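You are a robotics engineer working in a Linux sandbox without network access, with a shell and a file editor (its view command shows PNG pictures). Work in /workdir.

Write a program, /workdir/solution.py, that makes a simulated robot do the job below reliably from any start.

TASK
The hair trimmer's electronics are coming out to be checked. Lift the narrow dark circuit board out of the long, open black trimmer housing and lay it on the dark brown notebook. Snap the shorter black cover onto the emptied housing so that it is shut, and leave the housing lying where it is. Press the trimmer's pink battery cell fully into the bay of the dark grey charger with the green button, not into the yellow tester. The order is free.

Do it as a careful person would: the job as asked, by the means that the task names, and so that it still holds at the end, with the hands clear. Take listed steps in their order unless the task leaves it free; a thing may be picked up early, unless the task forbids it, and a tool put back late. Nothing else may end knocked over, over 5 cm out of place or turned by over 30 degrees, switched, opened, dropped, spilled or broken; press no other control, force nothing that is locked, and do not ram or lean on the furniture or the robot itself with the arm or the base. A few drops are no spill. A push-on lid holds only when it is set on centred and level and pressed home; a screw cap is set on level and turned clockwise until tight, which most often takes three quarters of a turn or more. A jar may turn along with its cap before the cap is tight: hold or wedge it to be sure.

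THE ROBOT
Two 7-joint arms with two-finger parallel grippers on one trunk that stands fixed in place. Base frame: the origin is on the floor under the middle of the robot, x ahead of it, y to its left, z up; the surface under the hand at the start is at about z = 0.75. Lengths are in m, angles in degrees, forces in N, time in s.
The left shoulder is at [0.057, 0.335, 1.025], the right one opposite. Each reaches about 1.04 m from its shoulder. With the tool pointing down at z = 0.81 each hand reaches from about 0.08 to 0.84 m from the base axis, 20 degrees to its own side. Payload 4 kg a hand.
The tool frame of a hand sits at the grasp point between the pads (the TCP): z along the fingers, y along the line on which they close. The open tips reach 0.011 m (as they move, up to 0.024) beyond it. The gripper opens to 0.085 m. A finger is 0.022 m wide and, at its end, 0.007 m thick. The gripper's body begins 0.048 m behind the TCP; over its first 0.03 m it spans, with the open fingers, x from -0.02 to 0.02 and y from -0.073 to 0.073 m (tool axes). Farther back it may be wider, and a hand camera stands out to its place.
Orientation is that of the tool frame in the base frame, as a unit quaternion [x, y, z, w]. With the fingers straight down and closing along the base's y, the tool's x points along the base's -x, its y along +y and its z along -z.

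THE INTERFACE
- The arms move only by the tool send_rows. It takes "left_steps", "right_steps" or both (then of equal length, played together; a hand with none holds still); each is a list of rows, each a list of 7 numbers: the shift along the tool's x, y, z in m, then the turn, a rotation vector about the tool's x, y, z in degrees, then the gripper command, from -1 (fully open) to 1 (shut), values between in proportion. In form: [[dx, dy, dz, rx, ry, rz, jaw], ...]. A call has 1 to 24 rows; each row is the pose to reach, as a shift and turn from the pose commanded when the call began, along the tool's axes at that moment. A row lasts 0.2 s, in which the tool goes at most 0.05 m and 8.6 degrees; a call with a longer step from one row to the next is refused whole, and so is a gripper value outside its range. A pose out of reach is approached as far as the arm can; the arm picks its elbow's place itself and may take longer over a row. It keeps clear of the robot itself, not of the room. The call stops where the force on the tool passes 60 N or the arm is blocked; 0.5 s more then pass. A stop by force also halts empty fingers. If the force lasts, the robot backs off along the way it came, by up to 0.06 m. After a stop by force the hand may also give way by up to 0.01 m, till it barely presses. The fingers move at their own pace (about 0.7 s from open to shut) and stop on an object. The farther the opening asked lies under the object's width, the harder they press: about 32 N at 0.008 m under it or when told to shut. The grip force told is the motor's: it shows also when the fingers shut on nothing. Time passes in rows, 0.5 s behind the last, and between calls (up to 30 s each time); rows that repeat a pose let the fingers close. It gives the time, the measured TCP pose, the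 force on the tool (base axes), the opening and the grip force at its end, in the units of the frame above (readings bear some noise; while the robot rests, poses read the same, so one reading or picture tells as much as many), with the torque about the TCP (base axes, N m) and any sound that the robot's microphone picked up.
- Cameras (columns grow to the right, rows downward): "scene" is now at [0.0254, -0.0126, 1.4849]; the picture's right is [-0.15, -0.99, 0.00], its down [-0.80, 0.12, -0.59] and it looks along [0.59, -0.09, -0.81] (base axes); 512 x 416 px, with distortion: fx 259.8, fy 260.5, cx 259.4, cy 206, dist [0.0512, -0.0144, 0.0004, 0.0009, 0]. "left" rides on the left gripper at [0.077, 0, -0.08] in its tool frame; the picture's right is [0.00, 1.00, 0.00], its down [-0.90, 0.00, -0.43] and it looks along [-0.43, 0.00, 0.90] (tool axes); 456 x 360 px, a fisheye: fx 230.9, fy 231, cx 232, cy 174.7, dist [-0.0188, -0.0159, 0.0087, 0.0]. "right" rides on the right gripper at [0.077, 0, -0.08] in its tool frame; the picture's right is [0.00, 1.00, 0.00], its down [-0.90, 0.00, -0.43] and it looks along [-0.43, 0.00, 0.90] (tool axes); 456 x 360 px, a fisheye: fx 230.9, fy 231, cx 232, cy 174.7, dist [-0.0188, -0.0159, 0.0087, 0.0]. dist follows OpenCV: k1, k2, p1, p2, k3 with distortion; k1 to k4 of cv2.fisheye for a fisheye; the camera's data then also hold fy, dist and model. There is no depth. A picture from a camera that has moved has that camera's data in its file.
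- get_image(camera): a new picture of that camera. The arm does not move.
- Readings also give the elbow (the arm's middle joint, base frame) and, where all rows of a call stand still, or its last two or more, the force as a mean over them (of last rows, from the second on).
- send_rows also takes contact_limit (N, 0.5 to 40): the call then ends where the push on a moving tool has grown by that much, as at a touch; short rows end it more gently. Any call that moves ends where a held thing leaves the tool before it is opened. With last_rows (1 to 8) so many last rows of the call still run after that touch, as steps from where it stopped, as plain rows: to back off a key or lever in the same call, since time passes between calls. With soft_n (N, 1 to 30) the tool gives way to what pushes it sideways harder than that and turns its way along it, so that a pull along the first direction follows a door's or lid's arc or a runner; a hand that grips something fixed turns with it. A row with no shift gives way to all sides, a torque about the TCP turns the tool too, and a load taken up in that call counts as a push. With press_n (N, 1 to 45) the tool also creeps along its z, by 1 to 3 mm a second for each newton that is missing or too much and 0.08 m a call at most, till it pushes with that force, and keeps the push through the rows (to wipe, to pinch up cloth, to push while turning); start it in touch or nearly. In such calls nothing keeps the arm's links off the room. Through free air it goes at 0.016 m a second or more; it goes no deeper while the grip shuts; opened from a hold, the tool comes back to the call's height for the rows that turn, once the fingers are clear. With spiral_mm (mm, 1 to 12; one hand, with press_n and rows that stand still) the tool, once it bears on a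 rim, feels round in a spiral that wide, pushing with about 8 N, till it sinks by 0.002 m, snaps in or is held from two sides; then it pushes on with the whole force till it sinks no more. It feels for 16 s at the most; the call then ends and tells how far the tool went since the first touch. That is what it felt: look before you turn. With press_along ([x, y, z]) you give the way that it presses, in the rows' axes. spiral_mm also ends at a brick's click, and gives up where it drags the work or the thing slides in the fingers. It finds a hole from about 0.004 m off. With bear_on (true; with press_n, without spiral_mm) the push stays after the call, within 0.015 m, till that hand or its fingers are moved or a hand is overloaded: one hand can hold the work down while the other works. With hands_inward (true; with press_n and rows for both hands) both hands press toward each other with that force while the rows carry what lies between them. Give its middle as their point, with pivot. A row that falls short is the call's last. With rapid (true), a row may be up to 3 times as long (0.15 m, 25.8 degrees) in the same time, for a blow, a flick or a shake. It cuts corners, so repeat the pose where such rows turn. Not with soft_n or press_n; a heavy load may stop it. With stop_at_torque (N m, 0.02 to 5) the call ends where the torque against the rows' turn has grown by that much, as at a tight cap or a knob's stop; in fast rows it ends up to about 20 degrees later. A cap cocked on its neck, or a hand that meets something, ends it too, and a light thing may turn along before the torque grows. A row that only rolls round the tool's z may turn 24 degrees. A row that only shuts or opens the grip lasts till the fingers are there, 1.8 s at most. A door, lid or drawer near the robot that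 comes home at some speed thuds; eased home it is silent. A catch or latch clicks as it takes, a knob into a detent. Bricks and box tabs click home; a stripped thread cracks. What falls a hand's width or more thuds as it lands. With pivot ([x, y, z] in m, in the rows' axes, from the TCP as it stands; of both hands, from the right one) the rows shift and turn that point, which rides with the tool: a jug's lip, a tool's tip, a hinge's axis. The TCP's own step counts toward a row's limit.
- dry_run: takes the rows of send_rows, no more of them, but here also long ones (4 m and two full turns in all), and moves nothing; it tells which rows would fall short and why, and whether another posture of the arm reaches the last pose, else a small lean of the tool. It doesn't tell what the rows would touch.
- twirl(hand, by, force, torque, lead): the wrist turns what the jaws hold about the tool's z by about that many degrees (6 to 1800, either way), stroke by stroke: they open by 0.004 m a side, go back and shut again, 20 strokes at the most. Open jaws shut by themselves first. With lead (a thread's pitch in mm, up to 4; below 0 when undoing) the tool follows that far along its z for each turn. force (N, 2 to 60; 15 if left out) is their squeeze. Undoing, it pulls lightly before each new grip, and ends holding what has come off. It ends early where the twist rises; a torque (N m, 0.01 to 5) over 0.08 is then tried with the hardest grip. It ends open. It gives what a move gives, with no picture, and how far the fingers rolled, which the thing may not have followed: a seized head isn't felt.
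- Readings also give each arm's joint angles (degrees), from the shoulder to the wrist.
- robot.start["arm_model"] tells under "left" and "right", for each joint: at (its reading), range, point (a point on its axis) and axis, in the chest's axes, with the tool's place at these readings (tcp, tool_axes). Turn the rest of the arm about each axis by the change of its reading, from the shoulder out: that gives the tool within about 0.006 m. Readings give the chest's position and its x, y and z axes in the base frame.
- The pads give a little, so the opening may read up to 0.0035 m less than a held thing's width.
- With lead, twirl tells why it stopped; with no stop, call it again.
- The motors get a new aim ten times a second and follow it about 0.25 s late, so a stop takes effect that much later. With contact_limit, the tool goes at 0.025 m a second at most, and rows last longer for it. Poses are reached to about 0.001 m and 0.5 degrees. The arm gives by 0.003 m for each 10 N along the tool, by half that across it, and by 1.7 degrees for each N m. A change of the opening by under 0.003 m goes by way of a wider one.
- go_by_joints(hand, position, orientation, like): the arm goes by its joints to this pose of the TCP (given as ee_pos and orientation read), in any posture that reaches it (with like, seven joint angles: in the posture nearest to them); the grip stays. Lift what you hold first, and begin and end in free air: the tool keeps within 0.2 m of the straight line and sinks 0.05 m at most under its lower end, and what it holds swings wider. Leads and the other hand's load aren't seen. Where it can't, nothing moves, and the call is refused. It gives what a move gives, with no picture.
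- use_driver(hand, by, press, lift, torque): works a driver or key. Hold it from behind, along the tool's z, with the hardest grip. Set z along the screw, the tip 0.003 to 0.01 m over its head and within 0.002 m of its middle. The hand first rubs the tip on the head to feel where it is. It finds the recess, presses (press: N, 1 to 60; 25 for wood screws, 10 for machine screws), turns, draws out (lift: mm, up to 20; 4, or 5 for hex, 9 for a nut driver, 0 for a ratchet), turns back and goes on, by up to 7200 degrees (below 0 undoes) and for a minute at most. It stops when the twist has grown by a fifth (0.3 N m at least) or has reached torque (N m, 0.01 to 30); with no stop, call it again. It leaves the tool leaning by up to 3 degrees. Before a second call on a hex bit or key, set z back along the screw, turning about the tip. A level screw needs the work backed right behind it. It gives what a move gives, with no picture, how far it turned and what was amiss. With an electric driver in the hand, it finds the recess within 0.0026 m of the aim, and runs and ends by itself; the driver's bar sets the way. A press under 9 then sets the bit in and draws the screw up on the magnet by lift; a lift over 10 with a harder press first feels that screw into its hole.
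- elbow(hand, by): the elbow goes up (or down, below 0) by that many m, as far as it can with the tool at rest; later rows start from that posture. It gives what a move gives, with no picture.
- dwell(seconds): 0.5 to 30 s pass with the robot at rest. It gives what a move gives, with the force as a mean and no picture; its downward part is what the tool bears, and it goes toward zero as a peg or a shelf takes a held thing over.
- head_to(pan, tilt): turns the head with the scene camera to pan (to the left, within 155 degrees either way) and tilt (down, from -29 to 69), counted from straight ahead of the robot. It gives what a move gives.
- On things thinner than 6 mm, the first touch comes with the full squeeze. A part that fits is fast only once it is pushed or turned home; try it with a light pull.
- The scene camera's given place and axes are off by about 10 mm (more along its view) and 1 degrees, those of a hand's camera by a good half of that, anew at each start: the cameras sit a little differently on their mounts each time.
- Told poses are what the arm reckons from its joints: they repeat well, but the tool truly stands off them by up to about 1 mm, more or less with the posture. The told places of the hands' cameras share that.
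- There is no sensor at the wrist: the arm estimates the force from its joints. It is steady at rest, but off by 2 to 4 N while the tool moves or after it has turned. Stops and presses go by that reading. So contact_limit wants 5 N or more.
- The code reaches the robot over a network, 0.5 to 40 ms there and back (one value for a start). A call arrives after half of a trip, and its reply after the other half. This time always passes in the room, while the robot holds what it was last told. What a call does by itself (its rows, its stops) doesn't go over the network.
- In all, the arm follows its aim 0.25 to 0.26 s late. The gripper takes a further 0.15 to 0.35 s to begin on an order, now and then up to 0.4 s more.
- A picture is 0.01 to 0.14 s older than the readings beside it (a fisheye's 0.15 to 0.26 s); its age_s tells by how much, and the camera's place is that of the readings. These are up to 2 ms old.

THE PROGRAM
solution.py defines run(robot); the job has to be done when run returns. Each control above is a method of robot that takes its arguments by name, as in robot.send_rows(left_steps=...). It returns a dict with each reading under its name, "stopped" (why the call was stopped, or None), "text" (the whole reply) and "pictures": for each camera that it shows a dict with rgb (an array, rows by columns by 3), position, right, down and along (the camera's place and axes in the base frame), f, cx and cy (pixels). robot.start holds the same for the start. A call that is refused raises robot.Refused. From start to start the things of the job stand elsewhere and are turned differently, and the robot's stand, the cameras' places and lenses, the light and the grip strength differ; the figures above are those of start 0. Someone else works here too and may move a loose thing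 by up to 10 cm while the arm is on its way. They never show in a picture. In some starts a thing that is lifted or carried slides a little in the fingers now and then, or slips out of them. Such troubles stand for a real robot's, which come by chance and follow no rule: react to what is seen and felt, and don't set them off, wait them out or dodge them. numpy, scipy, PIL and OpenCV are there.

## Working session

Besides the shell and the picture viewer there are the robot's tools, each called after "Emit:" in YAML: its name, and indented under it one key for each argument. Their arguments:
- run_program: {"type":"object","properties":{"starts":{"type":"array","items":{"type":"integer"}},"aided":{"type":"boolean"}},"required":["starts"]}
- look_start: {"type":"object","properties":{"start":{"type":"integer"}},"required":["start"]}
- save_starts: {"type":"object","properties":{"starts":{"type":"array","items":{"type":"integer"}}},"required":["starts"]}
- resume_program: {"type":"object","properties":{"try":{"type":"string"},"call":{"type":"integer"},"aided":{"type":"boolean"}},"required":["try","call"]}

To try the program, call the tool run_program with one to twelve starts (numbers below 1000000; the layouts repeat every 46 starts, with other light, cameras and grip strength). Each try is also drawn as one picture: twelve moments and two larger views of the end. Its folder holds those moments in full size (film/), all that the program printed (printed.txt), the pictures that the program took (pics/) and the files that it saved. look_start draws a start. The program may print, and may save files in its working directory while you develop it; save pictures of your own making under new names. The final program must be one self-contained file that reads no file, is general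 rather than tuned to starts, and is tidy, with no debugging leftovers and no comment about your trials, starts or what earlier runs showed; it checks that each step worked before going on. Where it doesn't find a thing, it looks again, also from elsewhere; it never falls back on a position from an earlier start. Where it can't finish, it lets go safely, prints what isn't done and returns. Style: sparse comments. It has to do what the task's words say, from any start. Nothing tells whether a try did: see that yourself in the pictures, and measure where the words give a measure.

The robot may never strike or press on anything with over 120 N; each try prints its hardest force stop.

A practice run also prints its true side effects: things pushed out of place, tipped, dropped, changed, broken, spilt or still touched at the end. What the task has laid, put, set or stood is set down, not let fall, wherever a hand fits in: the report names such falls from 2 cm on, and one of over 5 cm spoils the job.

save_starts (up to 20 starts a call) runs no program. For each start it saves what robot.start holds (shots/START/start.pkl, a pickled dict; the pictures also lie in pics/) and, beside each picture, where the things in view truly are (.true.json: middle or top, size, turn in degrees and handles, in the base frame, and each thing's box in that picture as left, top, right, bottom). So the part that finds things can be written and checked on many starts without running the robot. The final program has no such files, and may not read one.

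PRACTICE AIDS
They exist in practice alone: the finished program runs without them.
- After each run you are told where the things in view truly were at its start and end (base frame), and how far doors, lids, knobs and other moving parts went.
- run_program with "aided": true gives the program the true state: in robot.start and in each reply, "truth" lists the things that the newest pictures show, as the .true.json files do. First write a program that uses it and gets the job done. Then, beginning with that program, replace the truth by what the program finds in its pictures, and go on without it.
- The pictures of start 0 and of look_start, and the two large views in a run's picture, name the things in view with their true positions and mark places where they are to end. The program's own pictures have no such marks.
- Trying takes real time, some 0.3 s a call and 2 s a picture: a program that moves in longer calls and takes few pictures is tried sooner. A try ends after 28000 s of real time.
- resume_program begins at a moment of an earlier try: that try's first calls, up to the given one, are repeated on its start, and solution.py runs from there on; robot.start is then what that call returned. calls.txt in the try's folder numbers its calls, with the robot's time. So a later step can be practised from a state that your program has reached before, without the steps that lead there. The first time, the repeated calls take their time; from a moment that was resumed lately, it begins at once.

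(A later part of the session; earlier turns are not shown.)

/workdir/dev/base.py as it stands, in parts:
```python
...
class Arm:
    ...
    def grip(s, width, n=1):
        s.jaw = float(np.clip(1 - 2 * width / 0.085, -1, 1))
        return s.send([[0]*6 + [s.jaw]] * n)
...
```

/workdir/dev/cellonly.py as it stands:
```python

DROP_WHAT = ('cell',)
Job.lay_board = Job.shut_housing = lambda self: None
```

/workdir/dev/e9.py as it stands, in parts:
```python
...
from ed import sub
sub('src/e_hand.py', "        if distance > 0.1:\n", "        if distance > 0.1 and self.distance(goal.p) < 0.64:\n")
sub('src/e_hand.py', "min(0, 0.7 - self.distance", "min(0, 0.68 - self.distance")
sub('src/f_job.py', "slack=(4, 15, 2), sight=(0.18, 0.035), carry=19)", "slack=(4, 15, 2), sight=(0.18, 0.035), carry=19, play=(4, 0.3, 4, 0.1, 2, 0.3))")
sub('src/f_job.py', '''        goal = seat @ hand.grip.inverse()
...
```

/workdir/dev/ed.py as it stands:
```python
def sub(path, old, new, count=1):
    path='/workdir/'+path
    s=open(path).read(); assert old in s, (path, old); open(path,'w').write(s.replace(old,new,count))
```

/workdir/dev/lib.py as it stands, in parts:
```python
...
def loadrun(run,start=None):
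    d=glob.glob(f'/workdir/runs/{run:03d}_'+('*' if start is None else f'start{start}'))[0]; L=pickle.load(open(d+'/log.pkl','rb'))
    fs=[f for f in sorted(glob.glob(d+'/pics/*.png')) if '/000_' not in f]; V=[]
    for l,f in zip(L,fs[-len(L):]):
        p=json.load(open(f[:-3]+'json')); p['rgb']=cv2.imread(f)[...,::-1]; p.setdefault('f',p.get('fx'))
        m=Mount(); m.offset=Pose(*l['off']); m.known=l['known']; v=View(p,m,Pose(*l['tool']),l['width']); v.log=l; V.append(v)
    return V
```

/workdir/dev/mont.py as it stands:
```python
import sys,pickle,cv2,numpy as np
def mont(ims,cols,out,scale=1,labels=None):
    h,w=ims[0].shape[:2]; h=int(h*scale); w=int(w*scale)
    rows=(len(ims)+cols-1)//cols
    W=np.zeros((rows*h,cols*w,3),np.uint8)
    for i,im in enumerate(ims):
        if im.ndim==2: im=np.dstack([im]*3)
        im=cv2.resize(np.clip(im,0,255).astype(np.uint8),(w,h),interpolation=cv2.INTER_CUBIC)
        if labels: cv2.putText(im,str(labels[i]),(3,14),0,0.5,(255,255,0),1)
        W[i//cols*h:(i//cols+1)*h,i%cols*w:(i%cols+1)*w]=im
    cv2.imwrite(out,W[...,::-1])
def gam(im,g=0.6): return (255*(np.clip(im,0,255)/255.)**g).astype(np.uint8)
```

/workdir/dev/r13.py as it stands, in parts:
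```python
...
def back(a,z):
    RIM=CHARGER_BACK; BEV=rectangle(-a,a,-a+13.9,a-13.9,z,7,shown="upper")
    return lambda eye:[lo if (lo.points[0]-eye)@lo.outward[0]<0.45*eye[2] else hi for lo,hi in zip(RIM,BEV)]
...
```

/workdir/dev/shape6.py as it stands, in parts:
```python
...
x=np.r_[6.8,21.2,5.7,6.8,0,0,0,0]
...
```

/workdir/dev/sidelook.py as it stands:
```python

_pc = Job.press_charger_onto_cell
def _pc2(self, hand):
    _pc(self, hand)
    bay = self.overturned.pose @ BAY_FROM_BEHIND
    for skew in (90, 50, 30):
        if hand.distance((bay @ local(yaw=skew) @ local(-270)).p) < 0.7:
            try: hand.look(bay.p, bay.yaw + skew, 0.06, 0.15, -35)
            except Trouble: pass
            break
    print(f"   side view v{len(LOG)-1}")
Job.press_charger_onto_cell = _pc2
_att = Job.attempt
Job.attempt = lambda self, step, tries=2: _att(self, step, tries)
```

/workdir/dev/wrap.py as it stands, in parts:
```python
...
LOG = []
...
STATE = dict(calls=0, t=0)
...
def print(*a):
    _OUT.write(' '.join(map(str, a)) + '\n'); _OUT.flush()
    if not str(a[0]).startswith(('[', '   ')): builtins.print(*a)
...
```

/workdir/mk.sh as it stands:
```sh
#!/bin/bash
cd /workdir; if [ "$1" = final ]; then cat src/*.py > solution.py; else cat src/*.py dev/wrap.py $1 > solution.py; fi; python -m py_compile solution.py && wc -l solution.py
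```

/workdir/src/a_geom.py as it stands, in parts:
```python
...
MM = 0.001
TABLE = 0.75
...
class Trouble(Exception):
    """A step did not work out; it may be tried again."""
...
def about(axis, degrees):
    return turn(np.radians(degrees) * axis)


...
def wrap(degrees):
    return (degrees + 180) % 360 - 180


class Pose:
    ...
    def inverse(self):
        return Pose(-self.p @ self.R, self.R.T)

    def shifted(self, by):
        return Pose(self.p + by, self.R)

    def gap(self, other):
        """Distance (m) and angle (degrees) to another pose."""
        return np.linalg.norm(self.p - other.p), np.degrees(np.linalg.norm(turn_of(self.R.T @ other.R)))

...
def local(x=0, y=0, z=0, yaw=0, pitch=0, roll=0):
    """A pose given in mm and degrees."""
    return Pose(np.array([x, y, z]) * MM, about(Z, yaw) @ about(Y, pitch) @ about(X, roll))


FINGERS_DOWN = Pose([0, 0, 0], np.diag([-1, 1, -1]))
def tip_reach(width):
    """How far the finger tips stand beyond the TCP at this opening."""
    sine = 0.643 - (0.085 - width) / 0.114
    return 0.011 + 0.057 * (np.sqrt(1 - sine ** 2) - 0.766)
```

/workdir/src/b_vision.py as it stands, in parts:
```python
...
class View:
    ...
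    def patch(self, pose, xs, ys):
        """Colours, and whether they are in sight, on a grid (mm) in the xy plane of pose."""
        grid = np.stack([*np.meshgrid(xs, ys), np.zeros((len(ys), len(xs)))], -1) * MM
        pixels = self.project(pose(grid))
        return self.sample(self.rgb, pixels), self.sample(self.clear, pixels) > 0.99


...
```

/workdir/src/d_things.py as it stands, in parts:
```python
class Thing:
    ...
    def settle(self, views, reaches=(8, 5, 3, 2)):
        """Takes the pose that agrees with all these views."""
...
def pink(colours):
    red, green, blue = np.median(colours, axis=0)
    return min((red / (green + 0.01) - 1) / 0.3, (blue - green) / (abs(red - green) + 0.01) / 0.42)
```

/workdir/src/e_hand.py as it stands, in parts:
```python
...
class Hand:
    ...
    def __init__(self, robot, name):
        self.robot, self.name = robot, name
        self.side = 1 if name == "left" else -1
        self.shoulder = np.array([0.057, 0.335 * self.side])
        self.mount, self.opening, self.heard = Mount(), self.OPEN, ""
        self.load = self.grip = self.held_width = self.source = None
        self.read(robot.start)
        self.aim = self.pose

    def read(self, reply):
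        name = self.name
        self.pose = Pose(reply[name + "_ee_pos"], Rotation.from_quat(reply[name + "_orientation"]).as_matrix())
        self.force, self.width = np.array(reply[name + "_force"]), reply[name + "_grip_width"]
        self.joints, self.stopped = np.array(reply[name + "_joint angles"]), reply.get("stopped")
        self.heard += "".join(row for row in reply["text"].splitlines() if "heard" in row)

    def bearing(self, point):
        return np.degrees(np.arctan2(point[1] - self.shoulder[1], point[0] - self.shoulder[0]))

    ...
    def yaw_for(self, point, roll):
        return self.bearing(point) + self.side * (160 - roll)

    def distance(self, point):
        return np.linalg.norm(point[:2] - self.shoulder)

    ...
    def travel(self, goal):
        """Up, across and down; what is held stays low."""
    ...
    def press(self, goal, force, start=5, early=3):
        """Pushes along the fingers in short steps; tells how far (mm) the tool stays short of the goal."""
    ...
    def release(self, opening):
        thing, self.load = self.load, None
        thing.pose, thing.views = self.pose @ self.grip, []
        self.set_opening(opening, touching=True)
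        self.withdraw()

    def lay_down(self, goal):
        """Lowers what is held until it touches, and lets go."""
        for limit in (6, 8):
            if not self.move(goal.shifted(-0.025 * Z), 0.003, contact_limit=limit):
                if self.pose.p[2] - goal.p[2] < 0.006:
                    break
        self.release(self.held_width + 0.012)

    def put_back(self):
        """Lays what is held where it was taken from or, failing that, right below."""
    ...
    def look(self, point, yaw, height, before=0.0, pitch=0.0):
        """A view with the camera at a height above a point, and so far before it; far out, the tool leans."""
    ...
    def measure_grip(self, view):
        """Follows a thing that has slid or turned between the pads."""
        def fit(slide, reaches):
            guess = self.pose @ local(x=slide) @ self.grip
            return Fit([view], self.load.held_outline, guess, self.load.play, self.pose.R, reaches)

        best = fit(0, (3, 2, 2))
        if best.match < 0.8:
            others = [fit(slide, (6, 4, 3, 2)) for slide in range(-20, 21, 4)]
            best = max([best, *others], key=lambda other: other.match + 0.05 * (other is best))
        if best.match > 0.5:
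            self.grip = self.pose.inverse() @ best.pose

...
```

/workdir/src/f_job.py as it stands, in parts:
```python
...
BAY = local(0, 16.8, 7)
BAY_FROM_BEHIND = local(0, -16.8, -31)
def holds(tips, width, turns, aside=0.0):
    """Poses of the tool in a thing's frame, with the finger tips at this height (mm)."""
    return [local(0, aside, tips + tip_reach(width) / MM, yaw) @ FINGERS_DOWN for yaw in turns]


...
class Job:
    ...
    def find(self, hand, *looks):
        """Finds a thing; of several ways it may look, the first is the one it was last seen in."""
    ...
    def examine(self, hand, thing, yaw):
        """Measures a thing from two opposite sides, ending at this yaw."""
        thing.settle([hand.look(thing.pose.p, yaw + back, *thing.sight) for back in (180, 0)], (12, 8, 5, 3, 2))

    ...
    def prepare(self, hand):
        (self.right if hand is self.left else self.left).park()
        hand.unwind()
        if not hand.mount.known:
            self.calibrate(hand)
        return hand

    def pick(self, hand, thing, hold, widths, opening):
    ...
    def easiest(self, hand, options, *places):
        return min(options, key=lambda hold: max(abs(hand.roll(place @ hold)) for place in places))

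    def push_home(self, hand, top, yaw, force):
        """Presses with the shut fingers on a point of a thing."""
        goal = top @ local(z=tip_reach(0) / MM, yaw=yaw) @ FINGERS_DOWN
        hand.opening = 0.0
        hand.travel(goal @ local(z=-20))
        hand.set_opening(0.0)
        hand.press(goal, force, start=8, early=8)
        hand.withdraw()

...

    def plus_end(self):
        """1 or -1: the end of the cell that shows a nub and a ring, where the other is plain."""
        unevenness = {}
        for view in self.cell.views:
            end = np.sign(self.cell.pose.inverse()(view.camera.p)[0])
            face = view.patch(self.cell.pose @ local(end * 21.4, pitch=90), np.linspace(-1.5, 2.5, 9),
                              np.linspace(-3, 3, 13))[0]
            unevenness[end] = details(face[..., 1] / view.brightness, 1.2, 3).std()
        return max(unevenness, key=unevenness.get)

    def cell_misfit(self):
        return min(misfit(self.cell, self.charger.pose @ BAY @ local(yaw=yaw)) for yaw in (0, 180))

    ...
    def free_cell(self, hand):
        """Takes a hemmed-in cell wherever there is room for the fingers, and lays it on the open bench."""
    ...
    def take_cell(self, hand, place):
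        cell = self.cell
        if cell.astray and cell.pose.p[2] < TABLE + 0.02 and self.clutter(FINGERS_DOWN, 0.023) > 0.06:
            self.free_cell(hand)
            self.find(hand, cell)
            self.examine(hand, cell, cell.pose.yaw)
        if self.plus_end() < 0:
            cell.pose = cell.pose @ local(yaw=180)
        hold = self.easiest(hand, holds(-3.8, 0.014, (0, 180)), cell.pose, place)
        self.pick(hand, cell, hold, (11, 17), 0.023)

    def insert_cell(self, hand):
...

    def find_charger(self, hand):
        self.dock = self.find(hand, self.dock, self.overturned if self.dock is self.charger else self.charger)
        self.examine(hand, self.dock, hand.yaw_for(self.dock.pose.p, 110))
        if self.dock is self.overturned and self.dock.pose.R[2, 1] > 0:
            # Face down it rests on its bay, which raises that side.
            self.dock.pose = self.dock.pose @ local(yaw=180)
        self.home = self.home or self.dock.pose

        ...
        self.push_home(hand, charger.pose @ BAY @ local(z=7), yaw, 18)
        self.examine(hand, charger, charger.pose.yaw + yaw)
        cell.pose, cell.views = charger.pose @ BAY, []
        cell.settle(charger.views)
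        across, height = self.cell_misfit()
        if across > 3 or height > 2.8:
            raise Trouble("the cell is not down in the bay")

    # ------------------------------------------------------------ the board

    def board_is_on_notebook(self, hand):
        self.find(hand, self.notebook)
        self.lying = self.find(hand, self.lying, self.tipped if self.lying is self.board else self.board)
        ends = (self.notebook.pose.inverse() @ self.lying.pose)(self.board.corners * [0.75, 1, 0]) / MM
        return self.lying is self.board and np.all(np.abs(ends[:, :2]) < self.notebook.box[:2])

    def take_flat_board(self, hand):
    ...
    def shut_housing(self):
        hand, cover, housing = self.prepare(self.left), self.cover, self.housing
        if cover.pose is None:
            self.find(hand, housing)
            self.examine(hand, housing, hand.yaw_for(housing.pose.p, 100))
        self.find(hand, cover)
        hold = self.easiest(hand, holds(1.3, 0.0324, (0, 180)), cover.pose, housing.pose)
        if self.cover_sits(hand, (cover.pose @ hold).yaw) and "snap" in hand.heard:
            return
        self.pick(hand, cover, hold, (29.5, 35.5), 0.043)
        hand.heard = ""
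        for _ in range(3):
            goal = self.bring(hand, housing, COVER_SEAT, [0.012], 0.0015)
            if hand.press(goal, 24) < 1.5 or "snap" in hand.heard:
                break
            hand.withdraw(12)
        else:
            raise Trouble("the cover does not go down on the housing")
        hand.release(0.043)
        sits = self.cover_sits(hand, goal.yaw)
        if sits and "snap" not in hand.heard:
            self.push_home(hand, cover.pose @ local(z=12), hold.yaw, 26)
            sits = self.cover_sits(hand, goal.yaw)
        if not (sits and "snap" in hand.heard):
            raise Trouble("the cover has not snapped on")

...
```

```bash
cd /workdir; cat > dev/lg.sh <<'E'
#!/bin/bash
# usage: lg.sh RUN START [from] [width]
sed -E "s/; the commanded pose[^[]*//; s/stopped=stopped in row [0-9]+ \((left|right) hand\): the force on the tool changed by as much as was asked/TOUCH/; s/(left|right) hand out of reach, approached as far as the arm can: //; s/\(1 is at the shoulder\)//" /workdir/runs/$1_start$2/log.txt | grep -v "park " | cut -c1-${4:-220} | tail -n +${3:-4}
E
chmod +x dev/lg.sh; for s in 5 51 97; do echo == $s; dev/lg.sh 045 $s 9 230; done
```

```text
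== 5
[88 v19]    settle cell (496.8 109.7 758.1) y18.3 t0.0 m[1.0, 1.0, 1.0] sh0.49
[92 v19] pick cell w0.014 j [62.0, 58.0, 65.0, 98.0, -58.0, 65.0, 2.0]
[97 v20]    grip cell (0.3 0.2 20.3) r[0.7, 0.3, 179.6] m0.92 w0.014
[98 v20]    left TOUCH[] at (769.0 350.4 781.3) y-141.0 t0.3 j [10.0, 78.0, 63.0, 30.0, -61.0, 88.0, -22.0]
[100 v20] lay_down goal (768.0 349.9 777.3) y-141.0 t0.5
[113 v22]    settle cell (767.0 350.2 763.4) y36.7 t0.7 m[1.0, 1.0] sh0.61
[118 v23]    settle overturned charger (778.1 449.7 785.1) y38.6 t17.2 m[0.91, 0.99, 0.98] sh0.45
[122 v23] pick overturned charger w0.076 j [2.0, 71.0, 57.0, 49.0, -70.0, 76.0, 2.0]
[126 v24]    grip overturned charger (0.3 0.3 0.1) r[-0.9, -0.4, 179.9] m0.96 w0.076
[129 v25]    grip overturned charger (0.2 0.5 0.2) r[-1.0, -0.4, 179.8] m0.99 w0.076
[149 v25] press short -5.6 heard ''  807.4:-1 806.6:-0 805.3:-1 803.2:0 801.9:0 800.6:0 799.7:-0 797.5:-0 796.7:-1 794.8:-1 793.9:0 791.6:-2 790.1:0 789.8:2 789.5:5 789.4:6 789.2:9 789.0:11 789.0:12
[151 v26]    grip overturned charger (0.3 0.3 0.3) r[-0.6, -0.4, 179.8] m0.98 w0.076
[161 v28] confirm overturned charger True from (757.0 364.0 789.7) y36.8 t0.9 -> (754.7 369.7 784.6) y-155.9 t16.8 [0.91, 0.91, 0.91]
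[168 v30]    settle overturned charger (754.4 369.5 784.9) y-156.1 t16.2 m[0.99, 0.98] sh0.32
[192 v30] press short -3.1 heard ''  817.0:-0 814.7:2 813.1:1 812.2:2 810.6:2 810.0:4 809.6:4 809.5:5 809.2:6 809.0:8 809.2:9 809.1:11 808.4:13 808.4:15 808.7:16 808.7:19 808.5:19 808.5:21 808.3:23
[197 v31] confirm overturned charger True from (754.4 369.5 784.9) y23.9 t16.2 -> (756.3 368.4 785.3) y24.6 t16.2 [0.92, 0.92, 0.92]
[205 v33]    settle overturned charger (756.6 368.4 784.9) y24.6 t16.3 m[0.98, 0.98] sh0.31
[206 v33]    left stopped=None ['row 10 (row 10: joint 4 at its end ; short by 0.002 m and 6.0 degrees)'] at (761.2 391.9 882.7) y107.3 t2.6 j [-4.0, 76.0, 18.0, 2.0, -16.0, 104.0, 78.0]
[211 v34]    settle overturned charger (756.8 368.3 784.7) y24.6 t16.1 m[0.98, 0.98, 0.99] sh0.39
[215 v34] pick overturned charger w0.076 j [-2.0, 62.0, 19.0, 54.0, -36.0, 63.0, 2.0]
[216 v34]    left stopped=stopped in row 2 (left hand): the held thing left the tool[] at (756.3 368.0 819.2) y-155.2 t16.1 j [-2.0, 60.0, 19.0, 53.0, -35.0, 65.0, 0.0]
[216 v34] send FAILED the overturned charger slipped out of the fingers
Setback: the overturned charger slipped out of the fingers.
[217 v34] unwind left [-2.1, 60.2, 19.4, 53.3, -34.8, 64.7, 0.5]
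[219 v34]    left stopped=None ['row 8 (row 8: joint 4 at its end ; short by 0.003 m and 6.0 degrees)'] at (758.4 373.1 885.7) y161.5 t10.1 j [-8.0, 76.0, 20.0, 2.0, -29.0, 106.0, 24.0]
[226 v36] confirm overturned charger True from (756.1 368.0 783.0) y25.1 t0.0 -> (771.0 382.8 785.4) y-152.1 t17.2 [0.89, 0.89, 0.85]
[233 v38]    settle overturned charger (770.9 382.2 785.6) y-152.3 t16.1 m[0.98, 0.98] sh0.33
[237 v39] confirm cell False from (767.0 350.2 763.4) y36.7 t0.7 ->  [0.0, 0.0, 0.0]
[260 v46] confirm cell False from (767.0 350.2 763.4) y36.7 t0.7 ->  [0.0, 0.0, 0.0]
Setback: the cell is not to be seen.
[261 v46]    left stopped=None ['row 6 (row 6: joint 4 at its end ; short by 0.034 m and 0.0 degrees)'] at (780.7 370.6 1015.8) y36.3 t9.1 j [-3.0, 65.0, 16.0, 2.0, -16.0, 104.0, 147.0]
Not done: the cell is not in the charger; the cover is not on the housing.
== 51
[88 v19]    settle cell (497.4 109.7 758.8) y18.0 t0.4 m[1.0, 0.98, 0.99] sh0.44
[92 v19] pick cell w0.014 j [53.0, 48.0, 43.0, 98.0, -40.0, 51.0, -10.0]
[97 v20]    grip cell (-0.4 0.1 20.4) r[0.0, -0.3, -180.0] m0.86 w0.014
[98 v20]    left TOUCH[] at (768.7 350.2 782.4) y-141.8 t0.2 j [8.0, 74.0, 44.0, 31.0, -42.0, 83.0, -25.0]
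[100 v20] lay_down goal (768.5 349.8 777.4) y-141.9 t0.2
[112 v22]    settle cell (767.1 350.2 764.2) y37.5 t0.7 m[1.0, 0.94] sh0.33
[117 v23]    settle overturned charger (778.7 449.4 785.6) y38.2 t17.2 m[0.9, 0.97, 1.0] sh0.63
[121 v23] pick overturned charger w0.076 j [-3.0, 66.0, 38.0, 49.0, -54.0, 68.0, -1.0]
[125 v24]    grip overturned charger (-0.1 0.0 0.2) r[-0.1, -0.2, -179.9] m0.00 w0.0808
[128 v25]    grip overturned charger (-0.1 0.0 0.2) r[-0.1, -0.2, -179.9] m0.01 w0.0808
[148 v25] press short -6.8 heard ''  809.0:2 807.8:1 807.1:2 805.3:3 803.9:2 800.4:0 799.2:2 797.5:2 796.2:2 794.2:1 793.4:2 790.9:0 790.7:1 790.1:3 789.6:4 789.1:6 788.9:7 788.7:10
[150 v26]    grip overturned charger (-0.1 0.0 0.2) r[-0.1, -0.2, -179.9] m0.13 w0.0796
[157 v27] confirm overturned charger True from (757.2 364.7 788.8) y37.4 t1.0 -> (752.9 366.5 783.9) y20.4 t14.4 [0.88, 0.87, 0.87]
[165 v29]    settle overturned charger (753.4 366.5 784.4) y20.3 t14.5 m[0.93, 0.98] sh0.42
[187 v29] press short -1.7 heard ''  815.8:-2 813.6:-2 812.7:-2 811.8:-3 810.2:-2 809.2:-1 808.9:2 808.9:3 808.7:5 808.7:6 808.6:7 808.5:9 808.5:11 808.4:14 808.5:15 808.5:16 808.3:20
[192 v30] confirm overturned charger True from (753.4 366.5 784.4) y20.3 t14.5 -> (755.1 365.5 784.2) y17.5 t15.1 [0.85, 0.84, 0.84]
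[200 v32]    settle overturned charger (755.7 366.0 783.9) y17.5 t14.6 m[0.92, 0.96] sh0.40
[201 v32]    left stopped=None ['row 10 (row 10: joint 4 at its end ; short by 0.002 m and 3.0 degrees)'] at (760.6 388.3 881.7) y110.0 t2.4 j [-4.0, 76.0, 14.0, 2.0, -13.0, 104.0, 75.0]
[206 v33]    settle overturned charger (755.4 366.2 784.0) y17.6 t14.8 m[0.92, 0.96, 0.97] sh0.54
[210 v33] pick overturned charger w0.076 j [-4.0, 62.0, 14.0, 51.0, -30.0, 65.0, 5.0]
[214 v33]    left TOUCH[] at (779.6 448.7 785.8) y-141.9 t16.8 j [-9.0, 65.0, 17.0, 48.0, -33.0, 61.0, -8.0]
[216 v33] lay_down goal (778.9 449.2 785.7) y-141.8 t17.0
[218 v33]    left stopped=None ['row 6 (row 6: joint 4 at its end ; short by 0.003 m and 6.0 degrees)'] at (771.8 456.7 881.2) y-171.6 t13.0 j [-15.0, 76.0, 14.0, 2.0, -27.0, 101.0, 5.0]
[222 v34] confirm overturned charger True from (779.5 448.5 785.4) y38.3 t16.8 -> (776.9 446.4 785.5) y43.6 t16.6 [0.89, 0.8, 0.8]
[223 v34]    left stopped=None ['row 15 (row 15: joint 4 at its end ; short by 0.002 m and 7.0 degrees)'] at (763.4 440.8 900.2) y135.0 t5.4 j [-6.0, 74.0, 46.0, 1.0, -40.0, 105.0, 54.0]
[231 v36]    settle overturned charger (777.4 447.0 785.5) y43.4 t16.7 m[0.96, 0.95] sh0.39
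[240 v38] confirm cell True from (767.1 350.2 764.2) y37.5 t0.7 -> (757.8 318.5 766.5) y16.8 t0.4 [0.99, 0.99, 0.5]
Setback: the cell is not up in the bay.
[241 v38] unwind left [9.4, 63.6, 35.1, 41.5, -33.2, 74.1, 159.9]
[245 v39] confirm overturned charger True from (777.4 447.0 785.5) y43.4 t16.7 -> (776.8 446.5 785.9) y43.6 t17.3 [0.91, 0.86, 0.86]
[246 v39]    left stopped=None ['row 15 (row 15: joint 4 at its end ; short by 0.002 m and 3.0 degrees)'] at (761.9 440.3 899.3) y138.0 t4.5 j [-6.0, 74.0, 59.0, 2.0, -54.0, 105.0, 51.0]
[254 v41]    settle overturned charger (777.6 446.9 785.6) y43.4 t16.3 m[0.96, 0.92] sh0.50
[258 v42] confirm cell True from (757.8 318.5 766.5) y16.8 t0.4 -> (757.7 318.4 767.1) y16.5 t0.7 [1.0, 0.92, 0.79]
[270 v44]    settle cell (758.2 318.9 760.6) y16.2 t0.7 m[0.79, 0.79] sh0.26
[276 v45]    settle cell (758.1 318.9 759.9) y16.3 t0.8 m[0.78, 0.79, 0.77] sh0.45
[280 v45] pick cell w0.014 j [15.0, 72.0, 55.0, 39.0, -52.0, 83.0, -0.0]
[285 v46]    grip cell (2.5 -0.0 20.7) r[-0.3, 0.1, 180.0] m0.50 w0.014
[286 v46]    left TOUCH[] at (768.0 349.6 781.3) y-142.1 t0.4 j [10.0, 76.0, 56.0, 32.0, -54.0, 85.0, -22.0]
[288 v46] lay_down goal (766.3 347.8 777.7) y-141.8 t0.2
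[301 v48]    settle cell (767.9 354.4 762.3) y37.7 t0.4 m[0.79, 0.58] sh0.09
[310 v49] pick overturned charger w0.076 j [3.0, 68.0, 50.0, 53.0, -63.0, 70.0, -4.0]
[314 v50]    grip overturned charger (-0.6 0.5 0.1) r[-0.7, 0.1, 179.9] m0.96 w0.076
[317 v51]    grip overturned charger (-0.5 0.4 0.2) r[-1.0, 0.0, 179.8] m0.96 w0.076
[330 v51] press short 6.3 heard ''  806.7:-2 805.3:-2 803.1:-2 801.9:-2 800.9:-2 800.6:1 800.1:3 800.0:3 800.0:6 800.1:7 800.0:9 799.9:11
[332 v52]    grip overturned charger (-0.1 0.5 0.1) r[-1.0, -0.1, 179.8] m0.96 w0.076
[342 v54] confirm overturned charger True from (757.6 367.2 800.1) y37.9 t0.2 -> (752.8 374.6 788.3) y24.8 t26.7 [0.83, 0.83, 0.8]
[349 v56]    settle overturned charger (752.6 374.2 788.4) y24.5 t24.5 m[0.98, 0.98] sh0.44
[368 v56] press short -8.2 heard ''  819.9:0 817.9:0 816.8:1 815.5:0 814.6:2 813.2:3 812.8:5 809.5:1 808.6:0 808.1:1 807.3:3 807.1:4 806.9:5 806.8:7 807.3:4
[373 v57] confirm overturned charger True from (752.6 374.2 788.4) y24.5 t24.5 -> (754.6 367.4 784.8) y23.6 t14.2 [1.0, 1.0, 1.0]
[381 v59]    settle overturned charger (755.0 368.1 784.8) y23.6 t14.9 m[0.99, 0.99] sh0.45
[382 v59]    left stopped=None ['row 12 (row 12: joint 4 at its end ; short by 0.002 m and 6.0 degrees)'] at (758.1 388.4 881.0) y119.0 t3.0 j [-5.0, 76.0, 11.0, 2.0, -12.0, 105.0, 66.0]
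[387 v60]    settle overturned charger (754.7 368.1 784.8) y23.6 t14.8 m[0.99, 0.99, 0.99] sh0.55
[391 v60] pick overturned charger w0.076 j [-3.0, 60.0, 14.0, 55.0, -29.0, 61.0, -0.0]
[395 v60]    left TOUCH[] at (778.8 448.8 785.9) y-141.6 t17.0 j [-10.0, 65.0, 16.0, 48.0, -32.0, 61.0, -9.0]
[397 v60] lay_down goal (778.9 449.2 785.7) y-141.8 t17.0
[399 v60]    left stopped=None ['row 6 (row 6: joint 4 at its end ; short by 0.003 m and 6.0 degrees)'] at (771.7 456.3 881.8) y-171.8 t12.5 j [-15.0, 76.0, 20.0, 2.0, -32.0, 101.0, 5.0]
[403 v61] confirm overturned charger True from (778.7 448.7 786.1) y38.5 t17.0 -> (775.5 444.9 785.8) y50.2 t16.9 [0.91, 0.91, 0.91]
[404 v61]    left stopped=None ['row 14 (row 14: joint 4 at its end ; short by 0.002 m and 3.0 degrees)'] at (763.1 442.4 900.9) y131.3 t5.2 j [-6.0, 74.0, 42.0, 2.0, -37.0, 104.0, 57.0]
[412 v63]    settle overturned charger (776.4 444.9 786.0) y50.0 t16.0 m[0.91, 0.95] sh0.56
[416 v64] confirm cell False from (767.9 354.4 762.3) y37.7 t0.4 ->  [0.0, 0.0, 0.0]
   side view v64
[417 v64]    left stopped=None ['row 6 (row 6: joint 4 at its end ; short by 0.034 m and 0.0 degrees)'] at (780.9 376.1 1015.5) y36.7 t9.3 j [-4.0, 65.0, 30.0, 1.0, -30.0, 104.0, 147.0]
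Not done: the cover is not on the housing.
== 97
[84 v19]    settle cell (495.9 110.3 758.2) y18.0 t0.4 m[1.0, 0.98] sh0.28
[90 v20]    settle cell (496.0 110.3 758.2) y18.1 t0.1 m[1.0, 0.98, 1.0] sh0.37
[94 v20] pick cell w0.0139 j [52.0, 47.0, 41.0, 98.0, -39.0, 50.0, -12.0]
[99 v21]    grip cell (-0.2 -0.5 20.4) r[-0.0, 0.1, 179.9] m0.87 w0.0139
[100 v21]    left TOUCH[] at (767.7 351.3 781.6) y-141.7 t0.1 j [7.0, 74.0, 42.0, 31.0, -41.0, 83.0, -25.0]
[102 v21] lay_down goal (767.3 350.2 777.4) y-141.7 t0.0
[115 v23]    settle cell (767.9 348.7 763.2) y38.4 t0.7 m[1.0, 1.0] sh0.19
[120 v24]    settle overturned charger (777.2 450.4 785.1) y38.3 t17.2 m[0.87, 0.95, 0.98] sh0.44
[124 v24] pick overturned charger w0.0761 j [-4.0, 66.0, 35.0, 48.0, -50.0, 68.0, -2.0]
[128 v25]    grip overturned charger (0.7 -0.9 0.4) r[-0.9, 0.1, 180.0] m0.98 w0.0761
[131 v26]    grip overturned charger (0.8 -1.0 0.6) r[-0.9, 0.2, 180.0] m0.98 w0.0761
[151 v26] press short -6.3 heard ''  808.6:-3 806.5:-2 805.4:-2 802.9:-3 802.1:-2 800.9:-1 800.0:-1 796.7:-3 796.5:-2 794.1:-2 793.5:-2 792.2:-1 790.6:0 789.8:0 789.3:2 789.2:4 789.0:6 789.0:7 788.6:10
[153 v27]    grip overturned charger (0.6 -0.6 0.2) r[-0.5, 0.1, 179.9] m0.96 w0.0761
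[160 v28] confirm overturned charger True from (757.4 361.7 789.3) y38.2 t1.1 -> (755.4 366.5 789.4) y25.4 t12.7 [0.81, 0.77, 0.77]
[168 v30]    settle overturned charger (756.7 368.7 784.7) y24.8 t15.3 m[0.98, 0.96] sh0.35
[192 v30] press short -2.7 heard ''  815.5:0 814.7:1 813.5:1 811.3:2 810.3:1 809.4:2 809.2:5 809.0:6 808.9:7 808.8:8 808.8:9 808.6:13 808.5:14 808.5:15 808.6:18 808.6:19 808.4:20 808.3:21 808.4:23
[197 v31] confirm overturned charger True from (756.7 368.7 784.7) y24.8 t15.3 -> (762.1 367.7 783.1) y25.4 t12.5 [1.0, 1.0, 0.99]
[205 v33]    settle overturned charger (759.9 367.2 784.6) y24.4 t15.4 m[0.99, 0.98] sh0.29
[206 v33]    left stopped=None ['row 10 (row 10: joint 4 at its end ; short by 0.002 m and 6.0 degrees)'] at (765.4 390.7 880.8) y107.2 t2.3 j [-4.0, 76.0, 22.0, 2.0, -20.0, 104.0, 78.0]
[211 v34]    settle overturned charger (759.9 367.2 784.5) y24.4 t15.5 m[0.99, 0.98, 0.99] sh0.34
[215 v34] pick overturned charger w0.0761 j [-0.0, 62.0, 23.0, 53.0, -38.0, 64.0, 2.0]
[219 v34]    left TOUCH[] at (777.4 450.6 785.4) y-141.6 t17.4 j [-7.0, 66.0, 25.0, 49.0, -42.0, 64.0, -4.0]
[221 v34] lay_down goal (777.3 450.3 785.3) y-141.7 t17.3
[223 v34]    left stopped=None ['row 6 (row 6: joint 4 at its end ; short by 0.003 m and 6.0 degrees)'] at (770.4 458.3 881.9) y-171.6 t12.9 j [-15.0, 76.0, 24.0, 2.0, -37.0, 101.0, 5.0]
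[227 v35] confirm overturned charger True from (777.4 450.7 785.8) y38.4 t17.5 -> (778.5 449.5 787.3) y-127.7 t2.0 [0.82, 0.82, 0.81]
[228 v35]    left stopped=None ['row 14 (row 14: joint 4 at its end ; short by 0.002 m and 7.0 degrees)'] at (764.2 446.6 902.1) y128.4 t5.1 j [-6.0, 74.0, 54.0, 2.0, -48.0, 104.0, 61.0]
[236 v37]    settle overturned charger (775.3 448.0 785.5) y-128.0 t15.9 m[0.92, 0.98] sh0.35
[240 v38] confirm cell False from (767.9 348.7 763.2) y38.4 t0.7 ->  [0.0, 0.0, 0.0]
   side view v38
[241 v38]    left stopped=None ['row 6 (row 6: joint 4 at its end ; short by 0.034 m and 0.0 degrees)'] at (781.4 369.7 1016.4) y36.1 t9.3 j [-1.0, 65.0, 62.0, 3.0, -61.0, 104.0, 148.0]
Not done: the cover is not on the housing.
```

```bash
cd /workdir/dev; python - <<'E'
from lib import *
A=loadrun(45,51); B=loadrun(45,5)
mont([gam(v.rgb,0.6) for v in (A[23],A[24],A[26],A[27],B[23],B[25],B[34],B[36])],4,'a.png',0.85,['51 v23','51 v24','51 v26','51 v27','5 v23','5 v25','5 v34','5 v36'])
E
```

```text
(no output)
```

View /workdir/dev/a.png

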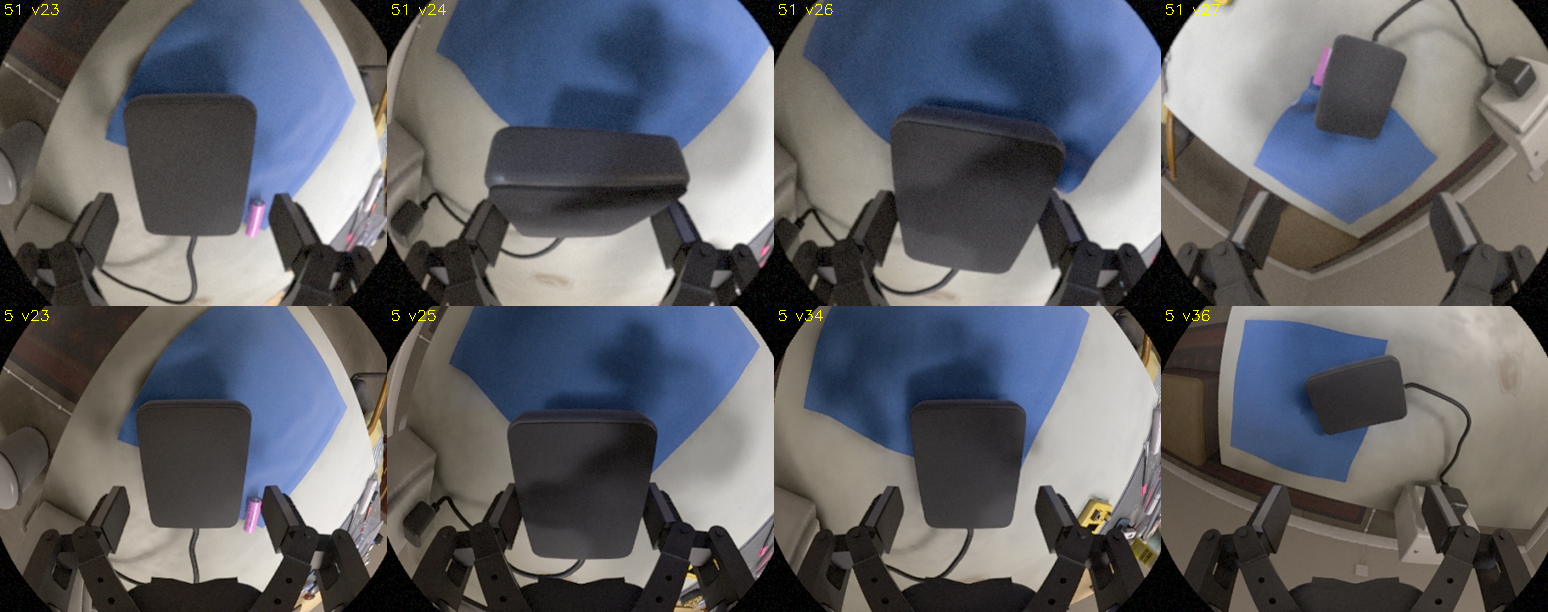

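```bash
cd /workdir/dev; python - <<'E'
from ed import sub
sub('src/e_hand.py','''        if best.match > 0.5:
            self.grip''','''        self.grip_seen = best.match > 0.5
        if self.grip_seen:
            self.grip''')
sub('src/e_hand.py','''self.held_width = self.source = None''','''self.grip_seen = self.held_width = self.source = None''')
s=open('/workdir/src/f_job.py').read()
a=s.index('    def find_charger'); b=s.index('    # ------------------------------------------------------------ the board')
s=s[:a]+'''    def charge_face_up(self, hand):
        cell, charger = self.cell, self.charger
        self.find_cell(hand)
        if self.cell_misfit()[0] > 4:
            self.insert_cell(hand)
        self.push_home(hand, charger.pose @ BAY @ local(z=7), 18)
        self.examine(hand, charger, hand.pose.yaw)
        cell.pose, cell.views = charger.pose @ BAY, []
        cell.settle(charger.views)
        across, height = self.cell_misfit()
        if across > 3 or height > 2.8:
            raise Trouble("the cell is not down in the bay")

    def find_charger(self, hand):
        self.dock = self.find(hand, self.dock, self.overturned if self.dock is self.charger else self.charger)
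        self.examine(hand, self.dock, hand.yaw_for(self.dock.pose.p, 110))
        if self.dock is self.overturned:
            # Face down it rests on its bay, which raises that side.
            self.dock.pose = self.dock.pose @ local(yaw=180 * (self.dock.pose.R[2, 1] > 0))
            self.home = self.home or self.dock.pose

    def take_charger(self, hand):
        hold = self.easiest(hand, holds(-15, 0.075, (0, 180)), self.overturned.pose)
        self.pick(hand, self.overturned, hold, (71, 79), hand.OPEN)
        hand.source = self.home @ hold

    def lay_cell_beside_charger(self, hand):
        ground = Pose([*self.home.p[:2], TABLE], about(Z, self.home.yaw))
        spot = min((ground @ local(x, -72, 7) for x in (0, -35, 35, -70, 70)),
                   key=lambda pose: max(hand.distance(pose.p), 0.71))
        self.find_cell(hand)
        self.take_cell(hand, spot)
        hand.travel((spot @ hand.grip.inverse()).shifted(0.012 * Z))
        hand.view()
        hand.lay_down(spot @ hand.grip.inverse())
        self.examine(hand, self.cell, hand.pose.yaw)

    def press_charger_onto_cell(self, hand):
        seat = self.cell.pose @ BAY_FROM_BEHIND.inverse()
        self.take_charger(hand)
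        for _ in range(2):
            hand.travel((seat @ hand.grip.inverse()).shifted(0.017 * Z))
            hand.view()
        if not hand.grip_seen:
            raise Trouble("the charger has turned in the fingers")
        hand.press(seat @ hand.grip.inverse(), 12, start=13, early=99)
        hand.release(hand.OPEN)
        self.find_charger(hand)
        self.push_home(hand, self.overturned.pose @ local(y=-8), 22)
        self.find_charger(hand)

    def cell_is_underneath(self, hand):
        bay = self.overturned.pose @ BAY_FROM_BEHIND
        skew = np.clip(wrap(hand.bearing(bay.p) - bay.yaw - 90), -45, 45)
        view = hand.look(bay.p, bay.yaw + 90 + skew, 0.05, 0.17, -35)
        sleeve = view.patch(bay @ local(y=-5, z=-2, roll=90), np.arange(-18, 19), np.arange(-2, 3))[0]
        return pink(sleeve.reshape(-1, 3) / view.brightness) > 0.5 and bay.tilt < self.home.tilt + 4

    def charge_face_down(self, hand):
        """A charger that its cord keeps face down is pressed onto the cell, and then put back."""
        def in_place():
            shift, angle = self.overturned.pose.gap(self.home)
            return shift < 0.035 and angle < 24

        if in_place() and not (self.cell.pose and self.cell_is_underneath(hand)):
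            self.lay_cell_beside_charger(hand)
            self.press_charger_onto_cell(hand)
        if not in_place():
            self.take_charger(hand)
            hand.put_back()
            self.find_charger(hand)
        if not (in_place() and self.cell_is_underneath(hand)):
            raise Trouble("the charger is not back in its place with the cell in the bay")

    def charge_cell(self):
        hand = self.prepare(self.left)
        self.find_charger(hand)
        if self.dock is self.charger:
            self.charge_face_up(hand)
        else:
            self.charge_face_down(hand)

'''+s[b:]
open('/workdir/src/f_job.py','w').write(s)
sub('src/f_job.py','''    def push_home(self, hand, top, yaw, force):
        """Presses with the shut fingers on a point of a thing."""
        goal = top @ local(z=tip_reach(0) / MM, yaw=yaw) @ FINGERS_DOWN
''','''    def push_home(self, hand, top, force):
        """Presses with the shut fingers on a point of a thing."""
        goal = top @ self.easiest(hand, holds(0, 0.0, (0, 180)), top)
''')
sub('src/f_job.py','''cover.pose @ local(z=12), hold.yaw, 26)''','''cover.pose @ local(z=12), 26)''')
sub('src/f_job.py','''            self.free_cell(hand)
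            self.find(hand, cell)
            self.examine(hand, cell, cell.pose.yaw)
''','''            self.free_cell(hand)
            self.find_cell(hand)
''')
sub('src/f_job.py','''    def plus_end(self):''','''    def find_cell(self, hand):
        self.find(hand, self.cell)
        self.examine(hand, self.cell, self.cell.pose.yaw)

    def plus_end(self):''')
open('sidelook.py','w').write('''
_cu = Job.cell_is_underneath
def _cu2(self, hand):
    r = _cu(self, hand)
    print(f"   underneath {r} v{len(LOG)-1}")
    t = self.robot.get_image(camera='left').get('truth') if 'truth' in self.robot.start else None
    if t: print('   truth', [x for x in (t.get('left', t) if isinstance(t, dict) else t) if 'battery cell' in str(x) or 'charger bay' in str(x)]); self.left.view()
    return r
Job.cell_is_underneath = _cu2
_att = Job.attempt
Job.attempt = lambda self, step, tries=3: _att(self, step, tries)
''')
E
cd ..; ./mk.sh "dev/cellonly.py dev/sidelook.py"; python - <<'E'
import pickle
d=pickle.load(open('/workdir/shots/5/start.pkl','rb')); print([k for k in d])
E
grep -n "truth" dev/*.py | head
```

```text
1243 solution.py
['stopped', 'text', 'time', 'left_ee_pos', 'left_orientation', 'left_force', 'left_ft_torque', 'left_grip_width', 'left_grip_force', 'left_joint angles', 'left_elbow', 'right_ee_pos', 'right_orientation', 'right_force', 'right_ft_torque', 'right_grip_width', 'right_grip_force', 'right_joint angles', 'right_elbow', 'chest position', 'chest axes', 'head pan, tilt', 'pictures', 'arm_model']
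dev/base.py:48:KEYS = {'time', 'chest position', 'chest axes', 'head pan, tilt', 'pictures', 'truth'} | {h + k for h in ('left', 'right') for k in ('_ee_pos', '_orientation', '_force', '_ft_torque', '_grip_width', '_grip_force', '_joint angles', '_elbow', " joints allow a turn about the tool's z of")}
dev/base.py:54:    pic['p'] = arm.p.copy(); pic['R'] = arm.R.copy(); pic['truth'] = r.get('truth'); pic['width'] = arm.width; pic['q'] = arm.q
dev/base.py:58:def truth(r, name):
dev/base.py:59:    for x in r['truth']:
dev/base.py:79:        t = truth(r, n)
dev/e7.py:9:        c = np.array(truth(p, 'trimmer cover')['centre']); h = np.array(truth(p, 'trimmer housing')['centre'])
dev/pol.py:3:def truth(st):
dev/pol.py:14:        t=truth(st)['battery cell']; P=Pose(np.array(list(map(float,m.groups()[1:4])))*MM,about(Z,float(m[5])))
dev/r6.py:3:def truth(l):
dev/r6.py:12:    t=truth(st%46)
```

```bash
cd /workdir; cat > dev/sidelook.py <<'E'

_r0 = _run
def _run(robot):
    g = robot.get_image
    def gi(**k):
        r = g(**k); STATE['truth'] = r.get('truth'); return r
    robot.get_image = gi
    _r0(robot)
_cu = Job.cell_is_underneath
def _cu2(self, hand):
    r = _cu(self, hand)
    print(f"   underneath {r} v{len(LOG)-1}", [(x['name'], x.get('centre', x.get('top')), x.get('yaw')) for x in STATE['truth'] or [] if x['name'] in ('battery cell', 'cell charger bay')])
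    return r
Job.cell_is_underneath = _cu2
_att = Job.attempt
Job.attempt = lambda self, step, tries=3: _att(self, step, tries)
E
./mk.sh "dev/cellonly.py dev/sidelook.py"
```

```text
1248 solution.py
```

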